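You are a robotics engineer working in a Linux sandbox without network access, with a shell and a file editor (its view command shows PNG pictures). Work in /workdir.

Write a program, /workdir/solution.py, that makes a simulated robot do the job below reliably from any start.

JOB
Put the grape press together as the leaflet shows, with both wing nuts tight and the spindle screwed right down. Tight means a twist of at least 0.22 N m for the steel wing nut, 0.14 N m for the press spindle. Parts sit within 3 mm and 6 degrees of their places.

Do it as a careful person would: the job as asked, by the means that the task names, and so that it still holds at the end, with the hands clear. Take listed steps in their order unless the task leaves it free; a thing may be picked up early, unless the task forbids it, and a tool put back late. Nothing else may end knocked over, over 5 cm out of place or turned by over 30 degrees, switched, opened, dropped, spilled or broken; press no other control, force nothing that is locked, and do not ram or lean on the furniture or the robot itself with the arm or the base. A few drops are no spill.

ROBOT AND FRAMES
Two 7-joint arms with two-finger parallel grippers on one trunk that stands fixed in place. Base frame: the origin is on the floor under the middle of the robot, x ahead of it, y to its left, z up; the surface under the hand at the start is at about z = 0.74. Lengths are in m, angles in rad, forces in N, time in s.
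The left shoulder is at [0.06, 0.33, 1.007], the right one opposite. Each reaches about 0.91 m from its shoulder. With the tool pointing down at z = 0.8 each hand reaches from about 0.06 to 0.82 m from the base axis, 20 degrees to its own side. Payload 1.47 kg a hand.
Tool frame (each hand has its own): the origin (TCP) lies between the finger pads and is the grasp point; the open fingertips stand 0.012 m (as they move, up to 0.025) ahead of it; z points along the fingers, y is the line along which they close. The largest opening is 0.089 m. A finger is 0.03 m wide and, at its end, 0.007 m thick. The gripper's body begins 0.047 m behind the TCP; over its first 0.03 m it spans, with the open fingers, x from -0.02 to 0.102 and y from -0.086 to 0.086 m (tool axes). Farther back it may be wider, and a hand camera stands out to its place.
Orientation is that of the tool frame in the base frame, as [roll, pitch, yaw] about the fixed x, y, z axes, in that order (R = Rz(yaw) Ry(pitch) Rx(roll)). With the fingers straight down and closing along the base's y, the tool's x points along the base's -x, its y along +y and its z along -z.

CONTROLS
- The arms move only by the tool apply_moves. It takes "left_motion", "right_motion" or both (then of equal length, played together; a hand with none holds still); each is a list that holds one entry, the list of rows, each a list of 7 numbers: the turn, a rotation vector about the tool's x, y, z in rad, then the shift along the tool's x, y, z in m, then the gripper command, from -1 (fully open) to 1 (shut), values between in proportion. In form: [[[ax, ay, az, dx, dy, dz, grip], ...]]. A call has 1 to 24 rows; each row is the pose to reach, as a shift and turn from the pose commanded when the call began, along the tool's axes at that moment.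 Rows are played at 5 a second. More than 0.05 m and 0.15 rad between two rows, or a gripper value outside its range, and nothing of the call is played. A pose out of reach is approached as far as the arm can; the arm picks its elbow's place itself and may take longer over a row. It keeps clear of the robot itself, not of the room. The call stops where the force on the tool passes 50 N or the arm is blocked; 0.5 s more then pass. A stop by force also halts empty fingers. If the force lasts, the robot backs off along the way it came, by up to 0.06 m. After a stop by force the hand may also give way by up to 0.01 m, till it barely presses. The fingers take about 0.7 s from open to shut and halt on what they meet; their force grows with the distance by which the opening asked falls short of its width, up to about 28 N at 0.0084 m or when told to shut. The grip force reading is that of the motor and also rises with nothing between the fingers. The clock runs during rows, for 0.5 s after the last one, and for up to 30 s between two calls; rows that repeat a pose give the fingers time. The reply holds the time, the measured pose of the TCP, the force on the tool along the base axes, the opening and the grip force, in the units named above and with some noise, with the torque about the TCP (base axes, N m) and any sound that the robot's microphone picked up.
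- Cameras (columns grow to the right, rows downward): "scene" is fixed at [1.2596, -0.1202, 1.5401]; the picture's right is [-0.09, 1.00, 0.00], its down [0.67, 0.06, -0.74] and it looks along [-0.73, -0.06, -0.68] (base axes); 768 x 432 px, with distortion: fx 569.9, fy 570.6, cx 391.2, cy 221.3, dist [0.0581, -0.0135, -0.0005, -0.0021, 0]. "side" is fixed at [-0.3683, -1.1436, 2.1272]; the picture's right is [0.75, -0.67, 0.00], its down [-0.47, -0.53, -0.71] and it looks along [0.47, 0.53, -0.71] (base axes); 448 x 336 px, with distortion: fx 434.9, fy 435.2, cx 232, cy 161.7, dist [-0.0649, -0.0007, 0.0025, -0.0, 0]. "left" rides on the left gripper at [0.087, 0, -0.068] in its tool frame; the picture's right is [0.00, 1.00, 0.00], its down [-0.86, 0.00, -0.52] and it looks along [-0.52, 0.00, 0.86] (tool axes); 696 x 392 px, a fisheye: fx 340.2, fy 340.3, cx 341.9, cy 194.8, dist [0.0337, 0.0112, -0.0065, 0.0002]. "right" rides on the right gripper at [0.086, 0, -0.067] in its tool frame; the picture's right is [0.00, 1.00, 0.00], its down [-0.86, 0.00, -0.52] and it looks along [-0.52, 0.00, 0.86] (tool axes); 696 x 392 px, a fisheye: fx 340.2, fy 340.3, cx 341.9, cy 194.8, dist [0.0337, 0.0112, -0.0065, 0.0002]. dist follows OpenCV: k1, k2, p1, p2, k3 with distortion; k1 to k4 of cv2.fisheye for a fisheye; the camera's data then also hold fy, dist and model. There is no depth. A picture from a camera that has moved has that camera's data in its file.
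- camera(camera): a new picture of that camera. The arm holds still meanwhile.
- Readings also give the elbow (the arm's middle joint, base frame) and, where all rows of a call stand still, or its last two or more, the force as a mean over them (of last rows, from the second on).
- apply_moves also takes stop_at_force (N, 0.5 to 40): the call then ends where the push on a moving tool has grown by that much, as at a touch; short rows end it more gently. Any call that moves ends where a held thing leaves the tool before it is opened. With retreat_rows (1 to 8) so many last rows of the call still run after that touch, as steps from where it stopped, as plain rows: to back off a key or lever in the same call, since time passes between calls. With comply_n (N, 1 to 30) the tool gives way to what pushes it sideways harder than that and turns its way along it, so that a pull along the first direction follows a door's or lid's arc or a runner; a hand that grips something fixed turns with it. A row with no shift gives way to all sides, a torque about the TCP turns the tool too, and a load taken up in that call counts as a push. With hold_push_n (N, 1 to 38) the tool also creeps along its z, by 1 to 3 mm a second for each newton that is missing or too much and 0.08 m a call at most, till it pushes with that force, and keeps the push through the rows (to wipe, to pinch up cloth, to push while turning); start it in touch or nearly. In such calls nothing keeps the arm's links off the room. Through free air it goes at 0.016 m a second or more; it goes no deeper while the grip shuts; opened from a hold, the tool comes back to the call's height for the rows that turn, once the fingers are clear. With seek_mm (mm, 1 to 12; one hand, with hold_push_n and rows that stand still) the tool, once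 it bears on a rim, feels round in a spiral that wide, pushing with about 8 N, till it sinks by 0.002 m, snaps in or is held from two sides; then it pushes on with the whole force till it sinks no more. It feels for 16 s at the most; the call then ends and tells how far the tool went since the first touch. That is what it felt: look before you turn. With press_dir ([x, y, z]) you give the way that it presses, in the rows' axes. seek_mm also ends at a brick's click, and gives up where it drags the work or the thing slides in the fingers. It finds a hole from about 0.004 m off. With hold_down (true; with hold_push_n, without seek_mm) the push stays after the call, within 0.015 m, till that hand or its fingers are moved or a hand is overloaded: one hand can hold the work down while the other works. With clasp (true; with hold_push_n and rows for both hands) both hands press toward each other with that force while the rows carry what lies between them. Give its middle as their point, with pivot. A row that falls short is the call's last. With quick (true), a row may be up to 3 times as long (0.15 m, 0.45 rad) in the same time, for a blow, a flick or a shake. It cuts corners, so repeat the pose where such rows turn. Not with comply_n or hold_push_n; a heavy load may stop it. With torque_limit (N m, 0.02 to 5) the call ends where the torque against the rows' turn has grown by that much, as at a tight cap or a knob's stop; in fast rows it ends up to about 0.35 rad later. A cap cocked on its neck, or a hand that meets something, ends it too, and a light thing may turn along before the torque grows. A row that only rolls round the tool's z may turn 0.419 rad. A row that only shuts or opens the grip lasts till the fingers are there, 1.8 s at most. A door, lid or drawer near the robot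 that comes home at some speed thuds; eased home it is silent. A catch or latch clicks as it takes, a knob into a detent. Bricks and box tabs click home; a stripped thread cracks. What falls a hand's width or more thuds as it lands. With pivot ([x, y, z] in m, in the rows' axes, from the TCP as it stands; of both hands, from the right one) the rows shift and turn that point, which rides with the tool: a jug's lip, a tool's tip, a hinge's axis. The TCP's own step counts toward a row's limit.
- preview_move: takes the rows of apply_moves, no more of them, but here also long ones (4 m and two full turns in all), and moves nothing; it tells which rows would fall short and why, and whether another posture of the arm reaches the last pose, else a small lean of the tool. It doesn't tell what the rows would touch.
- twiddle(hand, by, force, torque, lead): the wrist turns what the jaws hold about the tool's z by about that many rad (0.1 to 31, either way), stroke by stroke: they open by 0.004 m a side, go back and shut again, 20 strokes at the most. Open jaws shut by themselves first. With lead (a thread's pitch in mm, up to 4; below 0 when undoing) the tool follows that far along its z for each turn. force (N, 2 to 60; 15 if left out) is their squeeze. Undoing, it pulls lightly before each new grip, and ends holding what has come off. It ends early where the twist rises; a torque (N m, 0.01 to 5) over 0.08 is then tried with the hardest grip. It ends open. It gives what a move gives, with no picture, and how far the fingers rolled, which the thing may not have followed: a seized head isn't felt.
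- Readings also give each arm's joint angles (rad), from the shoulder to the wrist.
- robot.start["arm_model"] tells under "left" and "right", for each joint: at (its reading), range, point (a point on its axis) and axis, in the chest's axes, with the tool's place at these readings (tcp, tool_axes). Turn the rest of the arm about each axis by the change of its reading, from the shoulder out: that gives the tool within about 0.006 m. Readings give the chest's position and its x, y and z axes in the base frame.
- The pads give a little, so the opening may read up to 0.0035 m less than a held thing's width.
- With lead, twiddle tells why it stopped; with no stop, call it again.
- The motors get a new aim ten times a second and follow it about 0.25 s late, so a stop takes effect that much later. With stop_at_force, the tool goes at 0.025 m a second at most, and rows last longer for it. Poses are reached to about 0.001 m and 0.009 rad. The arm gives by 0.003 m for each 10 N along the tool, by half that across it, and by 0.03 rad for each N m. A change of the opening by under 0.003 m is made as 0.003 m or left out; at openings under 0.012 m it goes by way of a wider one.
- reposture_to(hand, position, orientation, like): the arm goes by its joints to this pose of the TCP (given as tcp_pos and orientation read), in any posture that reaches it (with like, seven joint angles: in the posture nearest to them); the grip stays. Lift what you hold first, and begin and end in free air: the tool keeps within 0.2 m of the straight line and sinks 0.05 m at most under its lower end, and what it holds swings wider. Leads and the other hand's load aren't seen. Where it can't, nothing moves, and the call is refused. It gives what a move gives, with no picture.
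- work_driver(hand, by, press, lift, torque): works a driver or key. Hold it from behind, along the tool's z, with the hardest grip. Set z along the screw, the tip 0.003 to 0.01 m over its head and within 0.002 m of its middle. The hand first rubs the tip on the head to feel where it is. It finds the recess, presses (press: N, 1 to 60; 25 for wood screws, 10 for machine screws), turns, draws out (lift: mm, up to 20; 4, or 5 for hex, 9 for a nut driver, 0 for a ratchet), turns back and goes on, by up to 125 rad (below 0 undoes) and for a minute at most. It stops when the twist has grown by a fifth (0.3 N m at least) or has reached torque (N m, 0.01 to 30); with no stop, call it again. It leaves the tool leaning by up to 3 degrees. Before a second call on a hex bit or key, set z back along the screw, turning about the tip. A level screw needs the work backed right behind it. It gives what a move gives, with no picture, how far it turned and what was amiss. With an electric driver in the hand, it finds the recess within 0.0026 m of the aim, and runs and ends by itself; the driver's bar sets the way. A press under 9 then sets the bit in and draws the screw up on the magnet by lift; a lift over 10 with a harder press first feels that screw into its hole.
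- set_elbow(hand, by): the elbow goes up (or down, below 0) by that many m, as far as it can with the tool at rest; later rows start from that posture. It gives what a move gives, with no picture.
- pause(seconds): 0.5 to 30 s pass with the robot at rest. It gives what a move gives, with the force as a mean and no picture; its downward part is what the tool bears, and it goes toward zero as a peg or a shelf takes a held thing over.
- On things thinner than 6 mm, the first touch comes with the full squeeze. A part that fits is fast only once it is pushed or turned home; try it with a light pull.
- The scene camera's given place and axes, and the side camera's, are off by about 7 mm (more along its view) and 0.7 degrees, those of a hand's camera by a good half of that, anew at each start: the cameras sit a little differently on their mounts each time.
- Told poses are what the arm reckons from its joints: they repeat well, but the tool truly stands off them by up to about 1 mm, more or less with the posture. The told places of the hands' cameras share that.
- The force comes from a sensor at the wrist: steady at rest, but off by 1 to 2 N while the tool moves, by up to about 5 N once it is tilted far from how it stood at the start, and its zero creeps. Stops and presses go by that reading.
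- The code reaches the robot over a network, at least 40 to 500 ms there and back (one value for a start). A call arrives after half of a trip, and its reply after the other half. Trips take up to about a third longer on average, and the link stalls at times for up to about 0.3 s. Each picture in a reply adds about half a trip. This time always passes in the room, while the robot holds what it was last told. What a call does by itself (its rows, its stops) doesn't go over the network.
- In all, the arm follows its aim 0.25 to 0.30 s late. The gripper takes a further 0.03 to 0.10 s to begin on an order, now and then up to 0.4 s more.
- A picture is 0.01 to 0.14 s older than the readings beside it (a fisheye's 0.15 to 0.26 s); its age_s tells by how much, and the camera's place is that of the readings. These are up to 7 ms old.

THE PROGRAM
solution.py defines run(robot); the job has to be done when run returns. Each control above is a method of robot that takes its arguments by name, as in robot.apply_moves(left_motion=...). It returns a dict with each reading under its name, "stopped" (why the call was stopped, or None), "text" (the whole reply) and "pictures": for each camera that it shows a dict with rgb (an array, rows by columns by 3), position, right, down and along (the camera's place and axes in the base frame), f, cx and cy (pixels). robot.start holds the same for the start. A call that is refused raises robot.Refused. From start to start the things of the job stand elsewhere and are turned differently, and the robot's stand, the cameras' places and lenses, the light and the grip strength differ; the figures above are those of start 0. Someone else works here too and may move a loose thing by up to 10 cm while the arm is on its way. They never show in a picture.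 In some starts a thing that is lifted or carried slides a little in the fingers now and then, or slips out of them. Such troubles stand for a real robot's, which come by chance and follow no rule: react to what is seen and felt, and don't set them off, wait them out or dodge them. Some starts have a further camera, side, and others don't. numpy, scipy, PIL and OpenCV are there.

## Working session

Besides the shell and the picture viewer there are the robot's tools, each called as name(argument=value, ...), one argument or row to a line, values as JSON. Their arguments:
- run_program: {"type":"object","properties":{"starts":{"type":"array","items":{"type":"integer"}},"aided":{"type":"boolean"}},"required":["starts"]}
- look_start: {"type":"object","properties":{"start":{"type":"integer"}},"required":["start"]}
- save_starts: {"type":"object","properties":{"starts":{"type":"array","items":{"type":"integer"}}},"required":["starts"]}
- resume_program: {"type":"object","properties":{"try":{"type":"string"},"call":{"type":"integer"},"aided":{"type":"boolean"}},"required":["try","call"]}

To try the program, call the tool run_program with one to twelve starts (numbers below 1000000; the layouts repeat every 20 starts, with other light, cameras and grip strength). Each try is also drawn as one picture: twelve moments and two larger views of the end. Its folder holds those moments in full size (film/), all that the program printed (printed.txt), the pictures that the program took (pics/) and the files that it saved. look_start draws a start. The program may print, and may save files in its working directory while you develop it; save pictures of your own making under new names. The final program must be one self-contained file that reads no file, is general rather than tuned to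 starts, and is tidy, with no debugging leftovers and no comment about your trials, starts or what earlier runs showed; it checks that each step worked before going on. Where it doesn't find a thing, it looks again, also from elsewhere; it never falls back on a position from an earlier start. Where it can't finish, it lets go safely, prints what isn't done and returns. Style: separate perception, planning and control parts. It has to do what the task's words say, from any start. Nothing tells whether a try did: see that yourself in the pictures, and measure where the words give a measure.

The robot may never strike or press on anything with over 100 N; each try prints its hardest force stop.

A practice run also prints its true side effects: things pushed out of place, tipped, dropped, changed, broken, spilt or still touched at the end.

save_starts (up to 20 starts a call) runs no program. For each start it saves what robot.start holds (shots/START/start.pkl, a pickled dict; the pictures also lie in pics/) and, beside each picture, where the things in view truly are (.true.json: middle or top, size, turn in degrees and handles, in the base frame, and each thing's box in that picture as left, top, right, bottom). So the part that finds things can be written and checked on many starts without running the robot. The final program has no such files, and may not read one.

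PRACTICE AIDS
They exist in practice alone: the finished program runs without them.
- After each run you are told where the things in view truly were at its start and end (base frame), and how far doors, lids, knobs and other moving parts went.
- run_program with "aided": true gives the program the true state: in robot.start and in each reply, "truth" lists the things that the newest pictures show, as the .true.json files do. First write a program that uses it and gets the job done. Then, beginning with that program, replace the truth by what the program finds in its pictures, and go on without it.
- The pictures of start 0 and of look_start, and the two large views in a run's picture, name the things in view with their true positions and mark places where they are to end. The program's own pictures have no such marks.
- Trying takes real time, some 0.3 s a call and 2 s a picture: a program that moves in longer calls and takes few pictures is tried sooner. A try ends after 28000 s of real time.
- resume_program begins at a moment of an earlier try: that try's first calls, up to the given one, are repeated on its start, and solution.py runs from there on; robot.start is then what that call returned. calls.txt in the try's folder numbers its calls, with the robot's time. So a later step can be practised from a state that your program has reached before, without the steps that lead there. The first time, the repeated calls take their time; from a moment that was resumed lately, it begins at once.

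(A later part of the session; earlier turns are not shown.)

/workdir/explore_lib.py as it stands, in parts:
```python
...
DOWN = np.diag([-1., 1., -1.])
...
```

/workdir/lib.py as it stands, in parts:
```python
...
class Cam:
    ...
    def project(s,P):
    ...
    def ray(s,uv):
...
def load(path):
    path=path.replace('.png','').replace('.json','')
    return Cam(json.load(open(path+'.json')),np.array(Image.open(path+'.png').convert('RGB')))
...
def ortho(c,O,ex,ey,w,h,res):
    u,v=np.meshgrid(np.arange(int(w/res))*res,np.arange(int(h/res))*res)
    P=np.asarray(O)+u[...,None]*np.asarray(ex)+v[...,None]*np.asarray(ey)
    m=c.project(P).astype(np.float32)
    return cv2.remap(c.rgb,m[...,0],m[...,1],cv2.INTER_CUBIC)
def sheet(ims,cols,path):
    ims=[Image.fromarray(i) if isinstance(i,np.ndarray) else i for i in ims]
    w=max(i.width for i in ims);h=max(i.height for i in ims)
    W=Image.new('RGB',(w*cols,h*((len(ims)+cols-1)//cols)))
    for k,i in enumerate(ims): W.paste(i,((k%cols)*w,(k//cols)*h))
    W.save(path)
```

```bash
cd /workdir; grep -v "None \[\]" runs/005_start0/printed.txt | grep -v SNAP | grep -v "mean force.*\])\]$" | grep -v "None \[('left_mean[^a-z]*force[^a-z]*right_mean force[^a-z]*stops so far'" | grep -v "None \[('stops so far'" | cut -c1-260; python3 - <<'EOF'
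from lib import *
fs=sorted(glob.glob('runs/005_start0/pics/*.png'))[4:]
tags=[l.split()[1] for l in open('runs/005_start0/printed.txt') if l.startswith('SNAP')]
print(len(fs),len(tags))
G={}
for f,t in zip(fs,tags): G.setdefault(t,[]).append(f)
json.dump(G,open('v/g5.json','w'))
print({k:[x[-13:-4] for x in v] for k,v in G.items()})
BL, BR, TL = np.array([0.8155,0.032,0.74]), np.array([0.7386,-0.377,0.74]), np.array([0.98,0.007,1.0])
ex = BR-BL; ey = TL-BL; ey -= ex*(ex@ey)/(ex@ex); W=np.linalg.norm(ex);H=np.linalg.norm(ey)
uv=[(0.74,u) for u in (0.14,0.38,0.62,0.86)]+[(0.48,0.86),(0.48,0.62),(0.48,0.38),(0.48,0.16),(0.24,0.14),(0.24,0.45),(0.24,0.8)]
ims=[]
for f,(v,u) in zip(G['leaf'],uv):
    if v==0.24: v=0.17
    if v==0.48: v=0.46
    O=BL+ex*u+ey*v-ex/W*0.06+ey/H*0.052
    ims.append(ortho(load(f),O,ex/W,-ey/H,0.12,0.104,0.00028))
sheet(ims[:4]+ims[4:8][::-1]+ims[8:],4,'v/leaf.png')
EOF
```

```text
[ 0.82793077 -0.15566718 -0.53879343] -0.18584981719491328 1.0017921097427718
right t 16.5 p [ 0.8473 -0.0513  0.9477] err [15.3 80.7  3.1] [-0.001 -0.006 -0.002] F [-0.6, -0.4, 0.0] w 0.0888 stopped in row 3 (right hand): the arm was blocked; the commanded pose is now the measured one [('the right forearm leant on something, up to 42 N
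right t 18.0 p [ 0.8468 -0.0507  0.9484] err [ 33.3 179.5   3.8] [-0.001 -0.006 -0.004] F [-0.7, -0.4, -0.1] w 0.0888 stopped in row 2 (right hand): the arm was blocked; the commanded pose is now the measured one [('the right forearm leant on something, up to 
right t 19.5 p [ 0.8429 -0.0568  0.9587] err [ 47.8 271.5  14.1] [0.008 0.006 0.001] F [-0.8, -0.5, -0.2] w 0.0888 stopped in row 2 (right hand): the arm was blocked; the commanded pose is now the measured one [('the right forearm leant on something, up to 30 
right t 22.6 p [ 0.701  -0.1975  1.0495] err [ 1.   2.5 -0.5] [ 0.001 -0.    -0.   ] F [-0.4, -0.4, 0.0] w 0.0888 None [('the right forearm leant on something, up to 7 N', ''), ('stops so far', 3)]
right t 39.3 p [ 0.8369 -0.1517  0.9279] err [ -4.7 -17.9  -1.9] [ 0.001 -0.001 -0.004] F [0.2, -0.6, -0.9] w 0.0888 None [('right hand out of reach, approached as far as the arm can', 'row 3 (row 3: the arm is stretched; short by 0.02 m and 0.0 rad)'), ('stop
right t 40.7 p [ 0.8368 -0.1494  0.9294] err [ -21.8 -105.6   -0.4] [-0.001 -0.005 -0.002] F [-0.1, -0.2, -0.2] w 0.0888 None [('right hand out of reach, approached as far as the arm can', 'row 1 (row 1: the arm is stretched; short by 0.034 m and 0.0 rad)'), (
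right t 42.3 p [ 0.8287 -0.1086  0.908 ] err [  7.8 -80.3  40.6] [-0.001 -0.006 -0.004] F [-0.2, -0.2, -0.1] w 0.0888 None [('right hand out of reach, approached as far as the arm can', 'row 2 (row 2: the arm is stretched; short by 0.023 m and 0.0 rad)'), ('st
right t 53.8 p [ 0.6073 -0.1965  0.9616] err [ 3.  -6.5  1.6] [-0.005 -0.028 -0.003] F [0.3, 0.4, -0.3] w 0.0888 None [('right hand out of reach, approached as far as the arm can', 'row 4 (row 4: the arm is stretched; short by 0.007 m and 0.035 rad)'), ('stops
right t 56.8 p [ 0.6032 -0.1906  0.9502] err [-1.1 -0.6 -9.8] [-0.002  0.    -0.003] F [0.4, 0.2, 0.1] w 0.0888 None [('right hand out of reach, approached as far as the arm can', 'row 1 (row 1: the arm is stretched; short by 0.009 m and 0.0 rad)'), ('stops so
right t 73.6 p [ 0.5299 -0.2264  0.9599] err [-35.1  20.8  -0.1] [ 0.077 -0.069  0.552] F [0.2, -0.2, -0.2] w 0.0888 None [('right hand out of reach, approached as far as the arm can', 'row 9 (row 9: joint 7 at its end (1 is at the shoulder); short by 0.012 m 
right t 74.6 p [ 0.5295 -0.2267  0.9605] err [-35.5  20.5  28.6] [ 0.077 -0.069  0.554] F [0.2, -0.1, -0.1] w 0.0888 None [('right hand out of reach, approached as far as the arm can', 'row 1 (row 1: joint 7 at its end (1 is at the shoulder); short by 0.01 m a
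right t 77.0 p [ 0.5297 -0.2258  0.9607] err [-35.3 -75.1   0.7] [-0.083 -0.591  0.56 ] F [0.1, -0.1, 0.0] w 0.0888 None [('right hand out of reach, approached as far as the arm can', 'row 1 (row 1: joint 7 at its end (1 is at the shoulder); short by 0.013 m a
right t 78.0 p [ 0.5298 -0.2261  0.9609] err [-35.2 -75.4  24.1] [-0.083 -0.591  0.56 ] F [0.1, -0.2, 0.0] w 0.0888 None [('right hand out of reach, approached as far as the arm can', 'row 1 (row 1: joint 7 at its end (1 is at the shoulder); short by 0.014 m a
right t 80.5 p [ 0.5295 -0.2262  0.9599] err [-84.6  -6.7  -0.1] [ 0.097 -0.025  1.583] F [0.2, -0.1, 0.0] w 0.0888 None [('right hand out of reach, approached as far as the arm can', 'row 1 (row 1: joint 7 at its end (1 is at the shoulder); short by 0.008 m a
right t 81.5 p [ 0.5296 -0.2263  0.9599] err [-84.5  -6.8  28. ] [ 0.097 -0.024  1.583] F [0.2, -0.1, 0.1] w 0.0888 None [('right hand out of reach, approached as far as the arm can', 'row 1 (row 1: joint 7 at its end (1 is at the shoulder); short by 0.007 m a
right t 102.0 p [ 0.5476 -0.3106  0.9614] err [-9.9 13.3  1.4] [0.184 0.001 0.493] F [0.2, -0.3, 0.0] w 0.0888 None [('right hand out of reach, approached as far as the arm can', 'row 7 (row 7: joint 2, 7 at its end (1 is at the shoulder); short by 0.006 m and
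right t 103.0 p [ 0.5475 -0.31    0.9609] err [-10.   13.9  18.6] [0.186 0.002 0.495] F [0.2, -0.2, 0.2] w 0.0888 None [('right hand out of reach, approached as far as the arm can', 'row 1 (row 1: joint 2, 7 at its end (1 is at the shoulder); short by 0.007 m 
right t 119.8 p [ 0.3874 -0.1757  0.9135] err [-2.6  0.4 59.4] [-0.005  0.003 -0.001] F [0.1, 0.0, -0.2] w 0.0888 None [('right hand out of reach, approached as far as the arm can', 'row 2 (row 2: joint 2, 7 at its end (1 is at the shoulder); short by 0.024 m 
right t 122.4 p [ 0.3873 -0.1769  0.9602] err [-14.5   9.8   0.2] [-0.199  0.158  1.365] F [0.2, -0.1, -0.1] w 0.0888 None [('right hand out of reach, approached as far as the arm can', "row 1 (row 1: the arm would meet the robot's body; short by 0.001 m and 0
right t 123.5 p [ 0.3874 -0.1772  0.9604] err [-14.4   9.5 106.6] [-0.198  0.16   1.365] F [0.2, -0.1, 0.0] w 0.0888 None [('right hand out of reach, approached as far as the arm can', 'row 1 (row 1: joint 7 at its end (1 is at the shoulder); short by 0.011 m 
right t 146.0 p [ 0.4969 -0.4472  0.9594] err [-9.  14.2 -0.6] [-0.004  0.     0.696] F [0.3, -0.2, 0.1] w 0.0888 None [('right hand out of reach, approached as far as the arm can', 'row 6 (row 6: joint 7 at its end (1 is at the shoulder); short by 0.004 m and
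right t 147.0 p [ 0.4968 -0.4473  0.9595] err [-9.1 14.1 39.1] [-0.004  0.001  0.697] F [0.2, -0.2, 0.0] w 0.0888 None [('right hand out of reach, approached as far as the arm can', 'row 1 (row 1: joint 7 at its end (1 is at the shoulder); short by 0.009 m and
right t 156.4 p [ 0.6813 -0.4096  0.9601] err [-20.2   0.4   0.1] [ 0.004 -0.05   0.024] F [0.2, 0.2, 0.0] w 0.0888 None [('right hand out of reach, approached as far as the arm can', 'row 6 (row 6: joint 7 at its end (1 is at the shoulder); short by 0.02 m an
right t 160.0 p [ 0.6997 -0.4101  0.8348] err [-1.800e+00 -1.000e-01 -1.252e+02] [ 0.001 -0.005 -0.001] F [-0.2, -0.2, 0.3] w 0.0888 None [('right hand out of reach, approached as far as the arm can', 'row 1 (row 1: joint 7 at its end (1 is at the shoulder); s
right t 166.9 p [ 0.6755 -0.4111  0.9597] err [-4.3 -0.5 -0.3] [-0.007 -0.005  0.838] F [-0.1, -0.1, 0.1] w 0.0888 None [('right hand out of reach, approached as far as the arm can', 'row 4 (row 4: joint 7 at its end (1 is at the shoulder); short by 0.002 m an
right t 167.9 p [ 0.6754 -0.4117  0.9596] err [ -4.4  -1.1 132.1] [-0.007 -0.005  0.842] F [0.1, -0.1, 0.1] w 0.0888 None [('right hand out of reach, approached as far as the arm can', 'row 1 (row 1: joint 7 at its end (1 is at the shoulder); short by 0.022 m 
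right t 170.4 p [ 0.6754 -0.4117  0.9595] err [ 5.3  6.7 -0.5] [0.021 0.155 0.342] F [0.1, 0.1, 0.1] w 0.0888 None [('right hand out of reach, approached as far as the arm can', 'row 1 (row 1: joint 7 at its end (1 is at the shoulder); short by 0.003 m and 0.1
right t 171.4 p [ 0.6743 -0.4129  0.9567] err [  4.2   5.5 130.3] [0.021 0.155 0.342] F [0.0, -0.2, 0.0] w 0.0888 None [('right hand out of reach, approached as far as the arm can', 'row 1 (row 1: joint 7 at its end (1 is at the shoulder); short by 0.041 m and
right t 174.7 p [ 0.6744 -0.4128  0.96  ] err [-44.9 177.2   0. ] [ 0.056 -0.338 -0.355] F [0.2, 0.0, 0.0] w 0.0888 None [('right hand out of reach, approached as far as the arm can', 'row 1 (row 1: joint 7 at its end (1 is at the shoulder); short by 0.035 m a
right t 175.8 p [ 0.6751 -0.4175  0.958 ] err [-44.2 172.5  95.3] [ 0.055 -0.329 -0.346] F [0.2, 0.0, 0.2] w 0.0888 None [('right hand out of reach, approached as far as the arm can', 'row 1 (row 1: joint 7 at its end (1 is at the shoulder); short by 0.036 m a
right t 178.3 p [ 0.6761 -0.4508  0.96  ] err [ -7.8 139.2   0. ] [-0.004  0.008 -0.278] F [-0.4, 0.0, -0.1] w 0.0888 None [('right hand out of reach, approached as far as the arm can', 'row 1 (row 1: joint 7 at its end (1 is at the shoulder); short by 0.009 m
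right t 179.9 p [ 0.6814 -0.5827  0.8668] err [-2.5  7.3  3.6] [-0.009  0.    -0.004] F [0.5, -0.1, 0.4] w 0.0888 None [('right hand out of reach, approached as far as the arm can', 'row 4 (row 4: joint 7 at its end (1 is at the shoulder); short by 0.01 m and 
right t 181.3 p [ 0.6801 -0.5847  0.8784] err [ -1.3  -2.  -81.6] [ 0.005 -0.     0.   ] F [0.0, 0.1, -0.2] w 0.0888 None [('right hand out of reach, approached as far as the arm can', 'row 1 (row 1: joint 7 at its end (1 is at the shoulder); short by 0.02 m a
right t 182.3 p [ 0.6803 -0.5847  0.8786] err [ -8.5  16.8 -81.4] [-0.005 -0.002  0.796] F [0.0, 0.0, 0.1] w 0.0888 None [('right hand out of reach, approached as far as the arm can', 'row 1 (row 1: joint 7 at its end (1 is at the shoulder); short by 0.014 m a
right t 183.3 p [ 0.6803 -0.5846  0.8786] err [-8.5 16.9 15.4] [-0.005 -0.002  0.796] F [0.1, -0.1, 0.0] w 0.0888 None [('right hand out of reach, approached as far as the arm can', 'row 1 (row 1: joint 7 at its end (1 is at the shoulder); short by 0.004 m and
right t 184.8 p [ 0.6796 -0.5856  0.8886] err [ -0.7  -1.  -71.4] [-0.    -0.     0.008] F [-0.1, -0.1, 0.1] w 0.0888 None [('right hand out of reach, approached as far as the arm can', 'row 1 (row 1: joint 7 at its end (1 is at the shoulder); short by 0.031 m
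left t 200.2 p [0.6019 0.121  0.978 ] err [-55.4  62.   18. ] [ 0.001 -0.114  0.005] F [-0.2, -1.7, 0.5] w 0.0888 None [('left hand out of reach, approached as far as the arm can', 'row 8 (row 8: the arm is stretched; short by 0.04 m and 0.052 rad)'), ('stops 
left t 201.3 p [0.6022 0.12   0.9753] err [-55.1  61.  128.5] [ 0.001 -0.114  0.005] F [-0.6, -1.8, 0.3] w 0.0888 None [('left hand out of reach, approached as far as the arm can', 'row 1 (row 1: the arm is stretched; short by 0.035 m and 0.035 rad)'), ('stops
left t 210.6 p [0.6133 0.0709 0.9609] err [ 1.1 -3.1  0.9] [ 0.001 -0.003 -0.243] F [-0.2, -1.0, -0.4] w 0.0888 None [('left hand out of reach, approached as far as the arm can', 'row 8 (row 8: joint 7 at its end (1 is at the shoulder); short by 0.001 m and 0.
left t 223.3 p [0.6223 0.2255 0.9614] err [-10.  -15.5   1.4] [-0.002 -0.082 -0.001] F [-0.6, -1.9, 0.5] w 0.0888 None [('left hand out of reach, approached as far as the arm can', 'row 8 (row 8: the arm is stretched; short by 0.019 m and 0.087 rad)'), ('stops
left t 226.8 p [0.6304 0.2409 0.8655] err [ -1.9  -0.1 -94.5] [-0.001 -0.002  0.004] F [-0.5, -1.9, 0.6] w 0.0888 None [('left hand out of reach, approached as far as the arm can', 'row 1 (row 1: the arm is stretched; short by 0.019 m and 0.0 rad)'), ('stops s
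left t 235.0 p [0.5894 0.2443 0.9605] err [-1.5 -2.1  0.5] [-0.     0.001 -0.348] F [-0.1, -0.4, -0.5] w 0.0888 None [('left hand out of reach, approached as far as the arm can', 'row 7 (row 7: joint 7 at its end (1 is at the shoulder); short by 0.0 m and 0.08
48 48
{'leaf': ['008_right', '010_right', '013_right', '015_right', '023_right', '025_right', '028_right', '030_right', '032_right', '035_right', '037_right'], 'base': ['044_right', '048_right', '053_right', '058_right', '063_right', '067_right', '072_right', '077_right'], 'post': ['082_right', '087_right', '092_right', '097_right'], 'yoke': ['101_right', '106_right', '111_right', '116_right'], 'rack': ['120_right', '125_right', '130_right', '134_right'], 'nuts': ['139_right', '144_right', '148_right', '152_right'], 'spindle': ['157_right', '161_right', '166_right', '170_right', '175_right'], 'hoop': ['/180_left', '/185_left', '/189_left', '/194_left'], 'plate': ['/198_left', '/203_left', '/207_left', '/212_left']}
```

View /workdir/v/leaf.png

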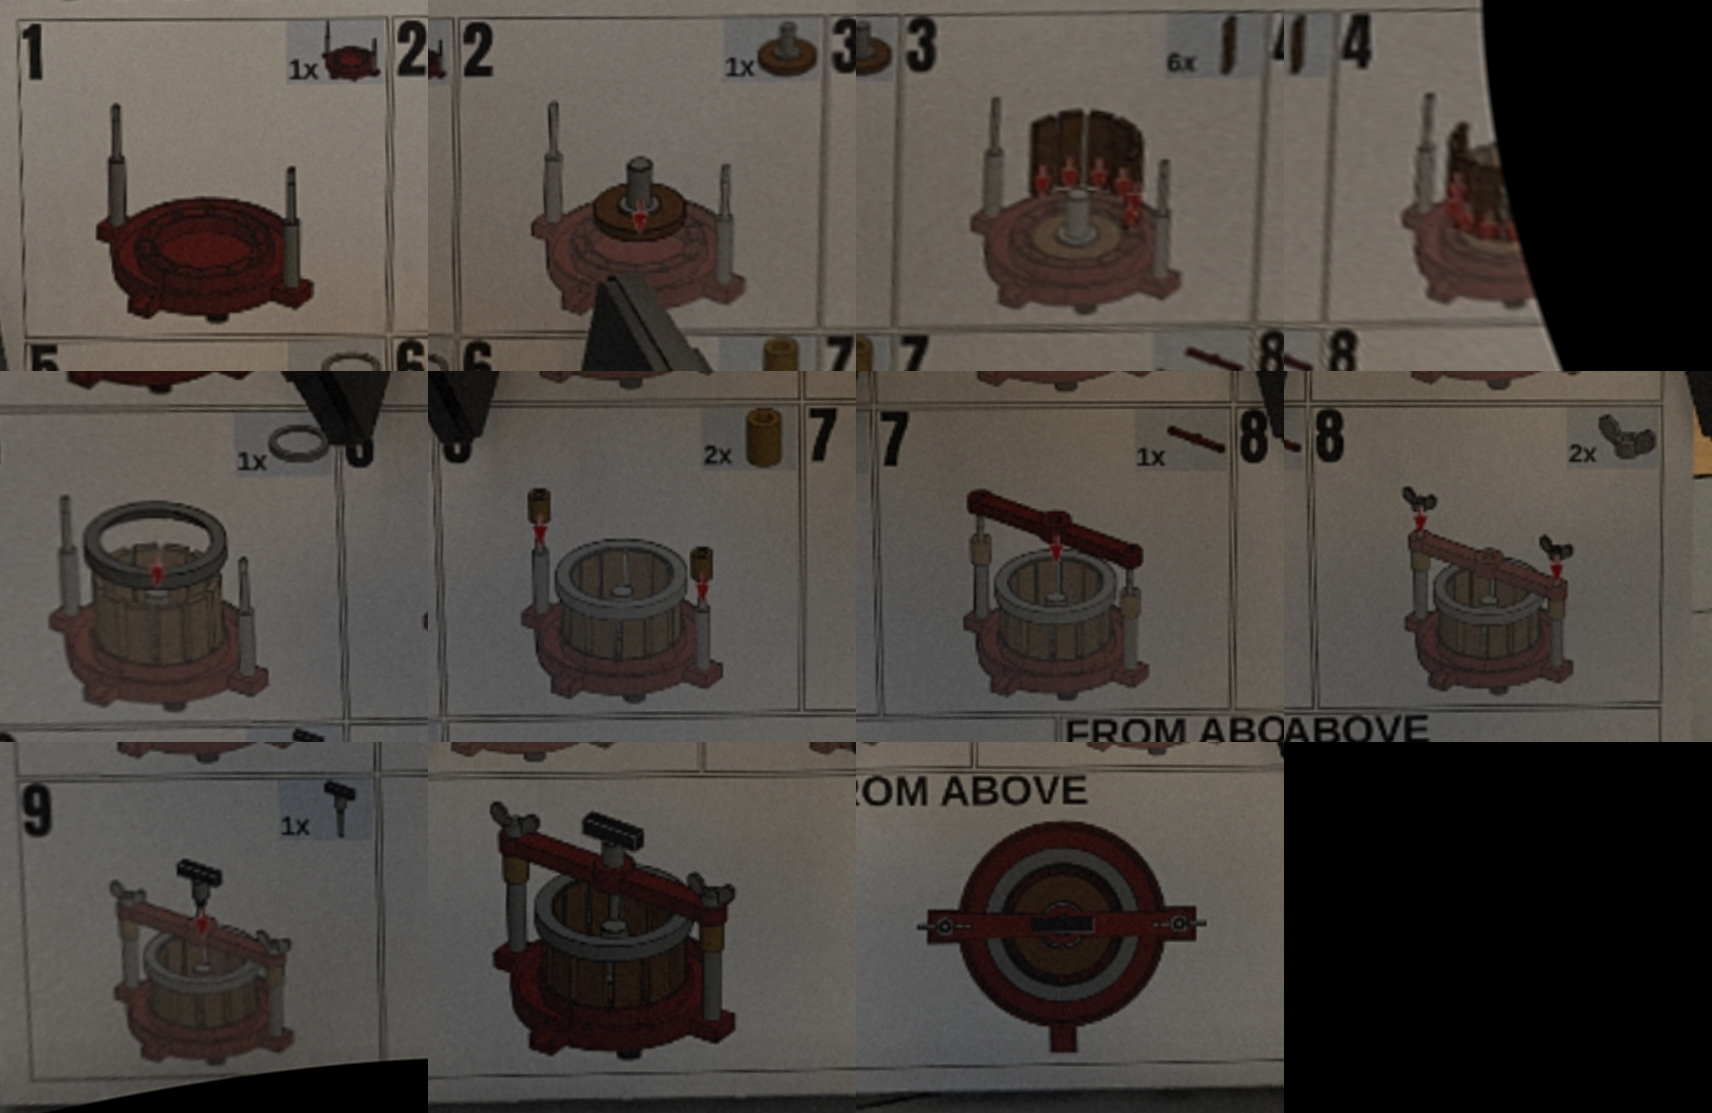

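```bash
cd /workdir; python3 - <<'EOF'
from lib import *
G=json.load(open('v/g5.json'))
def br(a): return (255*(a/255.)**0.7).astype(np.uint8)
sheet([br(load(f).rgb) for f in G['base'][:4]+G['post'][:2]],2,'v/a.png')
sheet([br(load(f).rgb) for f in G['yoke'][:1]+G['yoke'][3:]+G['rack'][:2]+G['rack'][3:]+G['nuts'][:1]],2,'v/b.png')
sheet([br(load(f).rgb) for f in G['nuts'][1:2]+G['spindle'][1:2]+G['hoop'][1:2]+G['hoop'][3:]+G['plate'][1:2]+G['plate'][3:]],2,'v/c.png')
EOF
```

```text
(no output)
```

View /workdir/v/a.png

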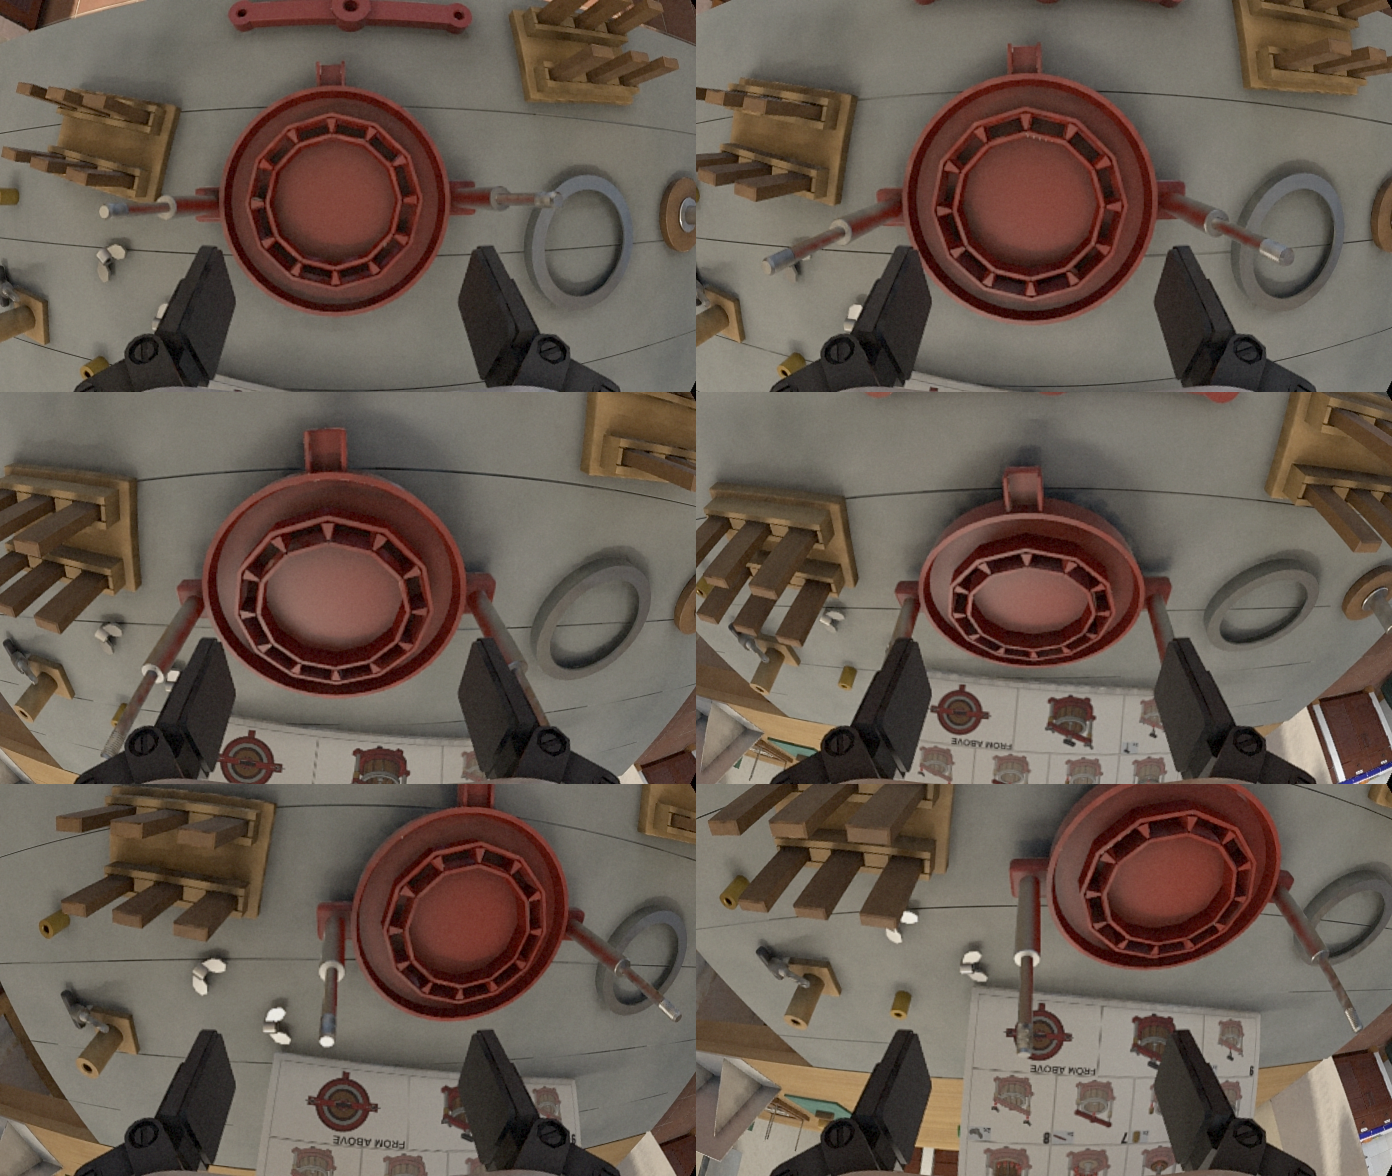

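View /workdir/v/b.png

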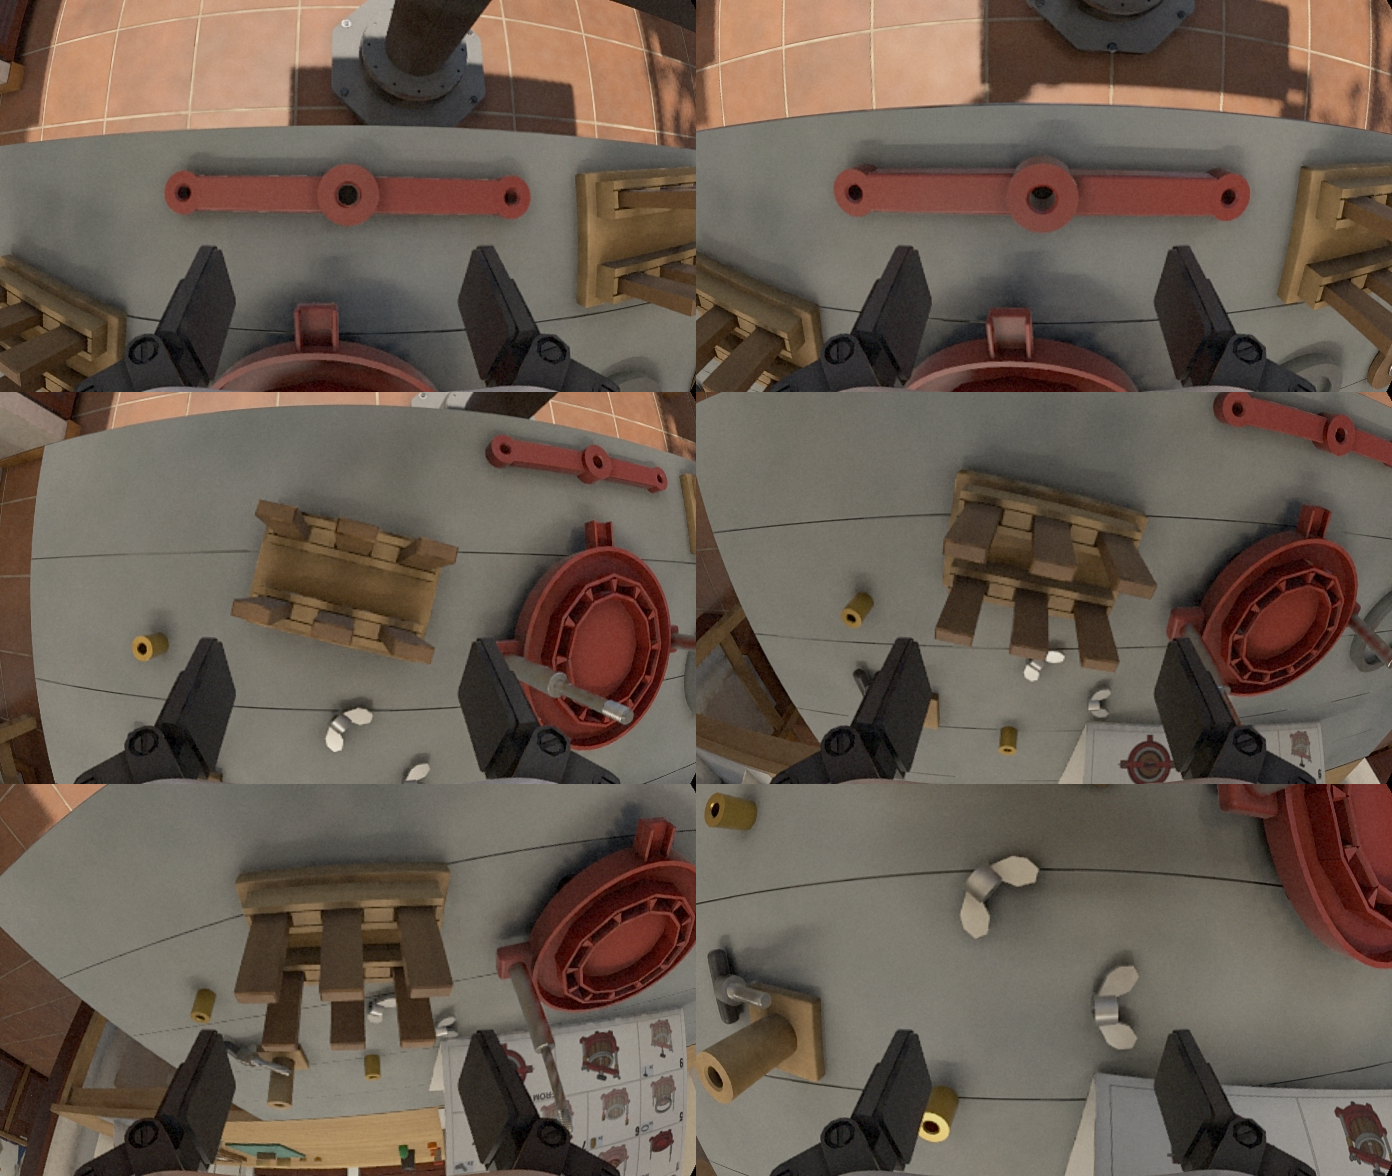

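View /workdir/v/c.png

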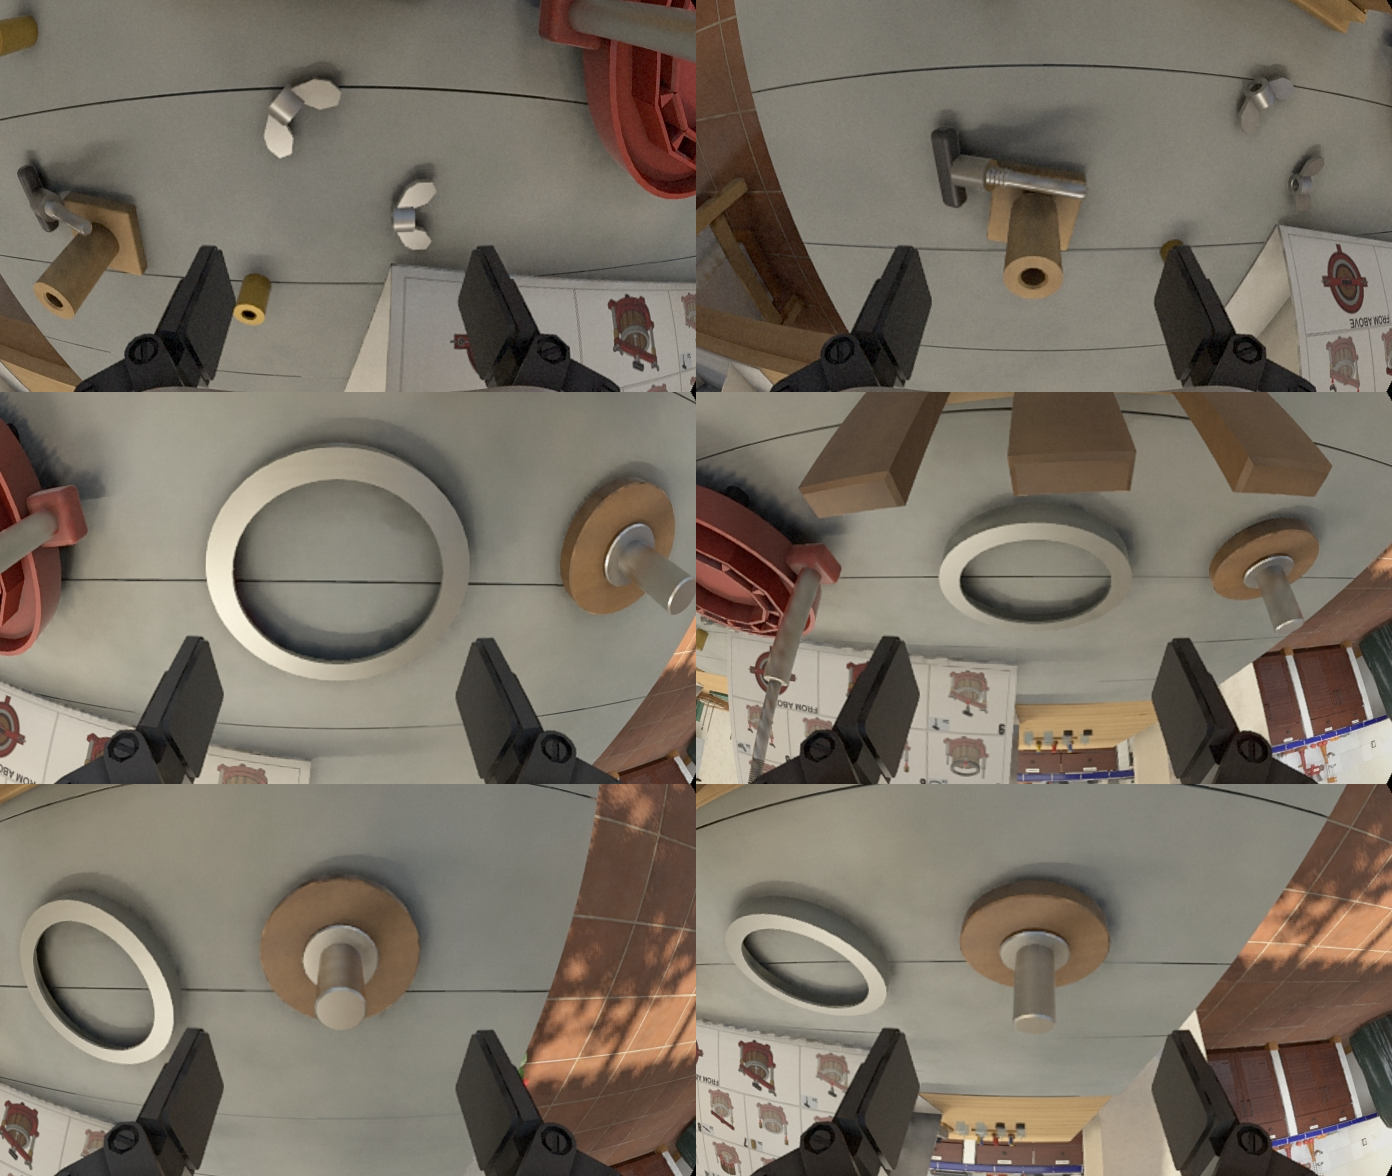

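```bash
cd /workdir
cat > ba.py <<'EOF'
from lib import *
import sys
from scipy.optimize import least_squares
from scipy.spatial.transform import Rotation as Rot
def corr(c,x):
    import copy
    d=copy.copy(c); d.p=c.p+c.R@x[:3]; d.R=c.R@Rot.from_rotvec(x[3:6]).as_matrix(); return d
def run(files):
    C=[load(f) for f in files]
    sift=cv2.SIFT_create(contrastThreshold=0.015,enable_precise_upscale=True)
    K=[]
    for c in C:
        g=cv2.cvtColor(c.rgb,cv2.COLOR_RGB2GRAY); m=np.full(g.shape,255,np.uint8); m[235:,60:250]=0; m[235:,445:630]=0; m[375:]=0
        k,d=sift.detectAndCompute(g,m); K.append((np.array([p.pt for p in k]),d))
    bf=cv2.BFMatcher(); M=[]
    for i in range(len(C)):
        for j in range(i+1,len(C)):
            if np.linalg.norm(C[i].p-C[j].p)<0.02: continue
            mm=[a for a,b in bf.knnMatch(K[i][1],K[j][1],k=2) if a.distance<0.7*b.distance]
            if len(mm)<8: continue
            a=C[i].ray(K[i][0][[m.queryIdx for m in mm]])@C[i].R; b=C[j].ray(K[j][0][[m.trainIdx for m in mm]])@C[j].R
            M.append((i,j,a,b))
    def res(x):
        D=[corr(c,x) for c in C]; o=[]
        for i,j,a,b in M:
            A=a@D[i].R.T;B=b@D[j].R.T;t=D[j].p-D[i].p
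            n1=np.cross(t,A);n2=np.cross(t,B)
            o.append(340*np.sum(n1*B,1)/np.sqrt(np.sum(n1*n1,1)+np.sum(n2*n2,1)))
        return np.concatenate(o)
    x=np.zeros(6)
    for s in (3,1,0.4):
        r=least_squares(res,x,loss='cauchy',f_scale=s,x_scale=0.001); x=r.x
    print(len(r.fun),'median',np.median(np.abs(res(np.zeros(6)))),np.median(np.abs(r.fun)),(x*1000).round(2), 'sd',(np.sqrt(np.diag(np.linalg.inv(r.jac.T@r.jac)))*400).round(2))
    return x
if __name__=='__main__':
    fs=sorted(glob.glob('runs/005_start0/pics/*_right.png'))
    xr=run(fs[8:]); run(fs[8::2]); run(fs[9::2])
    xl=run(sorted(glob.glob('runs/005_start0/pics/*_left.png'))+sorted(glob.glob('runs/003_start0/pics/*_left.png'))[1:])
    json.dump({'right':list(xr),'left':list(xl)},open('v/cal0.json','w'))
EOF
time python3 ba.py
```

```text
21007 median 22.033606134135837 21.583043853349793 [ -0.59   2.88 -10.67   1.11  -6.66  -1.86] sd [0.05 0.06 0.06 0.13 0.13 0.08]
5628 median 21.597265015283753 20.924052918842122 [ -0.62   3.09 -10.59   1.23  -6.9   -1.83] sd [0.14 0.15 0.11 0.28 0.32 0.19]
4221 median 25.7973997219715 25.442173873673095 [ -0.83   2.79 -10.65   1.05  -6.15  -1.5 ] sd [0.08 0.17 0.16 0.28 0.2  0.17]
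4725 median 1.2213062296346484 0.5086240348987392 [-7.27  4.26 -3.96  1.64 10.52 -7.47] sd [0.07 0.24 0.18 0.34 0.34 0.15]
real	0m12.824s
user	0m21.517s
sys	0m0.404s
```

```bash
cd /workdir; python3 - <<'EOF'
s=open('ba.py').read()
s=s.replace("            if len(mm)<8: continue\n","""            cnt=np.bincount([m.trainIdx for m in mm],minlength=1); mm=[m for m in mm if cnt[m.trainIdx]==1]
            if len(mm)<8: continue
""")
s=s.replace("m[375:]=0","m[375:]=0; m[:45,:25]=0; m[:45,670:]=0; m[345:]=0")
s=s.replace("np.median(np.abs(r.fun)),","np.median(np.abs(r.fun)),np.mean(np.abs(r.fun)<1),")
open('ba.py','w').write(s)
EOF
time python3 ba.py
```

```text
12007 median 16.935759910350523 16.781151128007867 0.290413925210294 [ -0.62   2.89 -10.66   1.15  -6.65  -1.79] sd [0.07 0.07 0.07 0.17 0.17 0.11]
3189 median 16.404651764076156 15.897776873069883 0.2815929758544998 [ -0.6    3.12 -10.56   1.42  -6.94  -1.84] sd [0.17 0.19 0.13 0.36 0.39 0.25]
2320 median 21.82129469415451 21.638269560330727 0.23836206896551723 [ -0.87   2.65 -10.56   0.83  -6.19  -1.27] sd [0.1  0.22 0.21 0.36 0.25 0.22]
3147 median 0.9074638625358501 0.3581085762169935 0.680648236415634 [-1.01  4.3  -3.86  1.45 11.34 -7.51] sd [0.31 0.31 0.26 0.39 0.4  0.17]
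real	0m10.861s
user	0m18.321s
sys	0m0.321s
```

```bash
cd /workdir; cat >> lib.py <<'EOF'
from scipy.spatial.transform import Rotation as Rot
def corr(c,x):
    import copy
    x=np.asarray(x); d=copy.copy(c); d.p=c.p+c.R@x[:3]; d.R=c.R@Rot.from_rotvec(x[3:6]).as_matrix(); return d
def br(a,g=0.7): return (255*(a/255.)**g).astype(np.uint8)
def zoom(c,P,half,k):
    u,v=np.round(c.project(P)).astype(int)
    im=Image.fromarray(br(c.rgb)).crop((u-half[0],v-half[1],u+half[0],v+half[1]))
    return im.resize((im.width*k,im.height*k),Image.BICUBIC)
def top(c,xy,z,w,h,res):
    "picture: right=+y, down=+x"
    return br(ortho(c,[xy[0]-h/2,xy[1]-w/2,z],[0,1,0],[1,0,0],w,h,res))
EOF
python3 - <<'EOF'
from lib import *
G=json.load(open('v/g5.json'));X=json.load(open('v/cal0.json'))
C=[corr(load(f),X['right']) for f in G['base']]
sheet([zoom(C[1],[0.565,-0.19,0.76],(140,140),3),zoom(C[2],[0.565,-0.19,0.76],(140,140),3)],2,'v/a.png')
# plane sweep for height
import cv2
allc=[corr(load(f),X['right']) for f in G['base']+G['post']]
for name,r0,r1 in (('ring',0.048,0.072),('rim',0.08,0.1)):
  out=[]
  for z in np.arange(0.755,0.79,0.001):
    ims=np.array([cv2.GaussianBlur(top(c,(0.567,-0.19),z,0.22,0.22,0.0005).astype(np.float32).mean(2),(0,0),0.7) for c in allc])
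    u,v=np.meshgrid(np.arange(ims.shape[2])*0.0005-0.11,np.arange(ims.shape[1])*0.0005-0.11); r=np.hypot(u,v)
    m=ims.mean(0); g=np.hypot(*np.gradient(m))
    out.append((round(z,3),round(float((g[(r>r0)&(r<r1)]**2).mean()),1)))
  print(name,[(float(a),b) for a,b in out])
EOF
```

```text
ring [(0.755, 4.6), (0.756, 4.6), (0.757, 4.6), (0.758, 4.7), (0.759, 4.7), (0.76, 4.7), (0.761, 4.7), (0.762, 4.7), (0.763, 4.7), (0.764, 4.8), (0.765, 5.0), (0.766, 5.3), (0.767, 5.6), (0.768, 5.9), (0.769, 6.1), (0.77, 6.1), (0.771, 5.9), (0.772, 5.8), (0.773, 5.7), (0.774, 5.7), (0.775, 5.9), (0.776, 6.0), (0.777, 6.1), (0.778, 6.2), (0.779, 6.4), (0.78, 6.7), (0.781, 7.3), (0.782, 8.3), (0.783, 10.0), (0.784, 12.8), (0.785, 17.2), (0.786, 23.6), (0.787, 31.1), (0.788, 37.0), (0.789, 37.7), (0.79, 31.9)]
rim [(0.755, 4.1), (0.756, 4.1), (0.757, 4.2), (0.758, 4.2), (0.759, 4.2), (0.76, 4.2), (0.761, 4.3), (0.762, 4.3), (0.763, 4.2), (0.764, 4.2), (0.765, 4.2), (0.766, 4.2), (0.767, 4.4), (0.768, 4.7), (0.769, 5.1), (0.77, 5.5), (0.771, 5.8), (0.772, 5.9), (0.773, 5.8), (0.774, 5.8), (0.775, 5.8), (0.776, 6.1), (0.777, 6.5), (0.778, 7.2), (0.779, 8.2), (0.78, 9.4), (0.781, 10.6), (0.782, 11.6), (0.783, 11.7), (0.784, 10.8), (0.785, 9.5), (0.786, 8.4), (0.787, 7.5), (0.788, 6.9), (0.789, 6.2), (0.79, 5.5)]
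```

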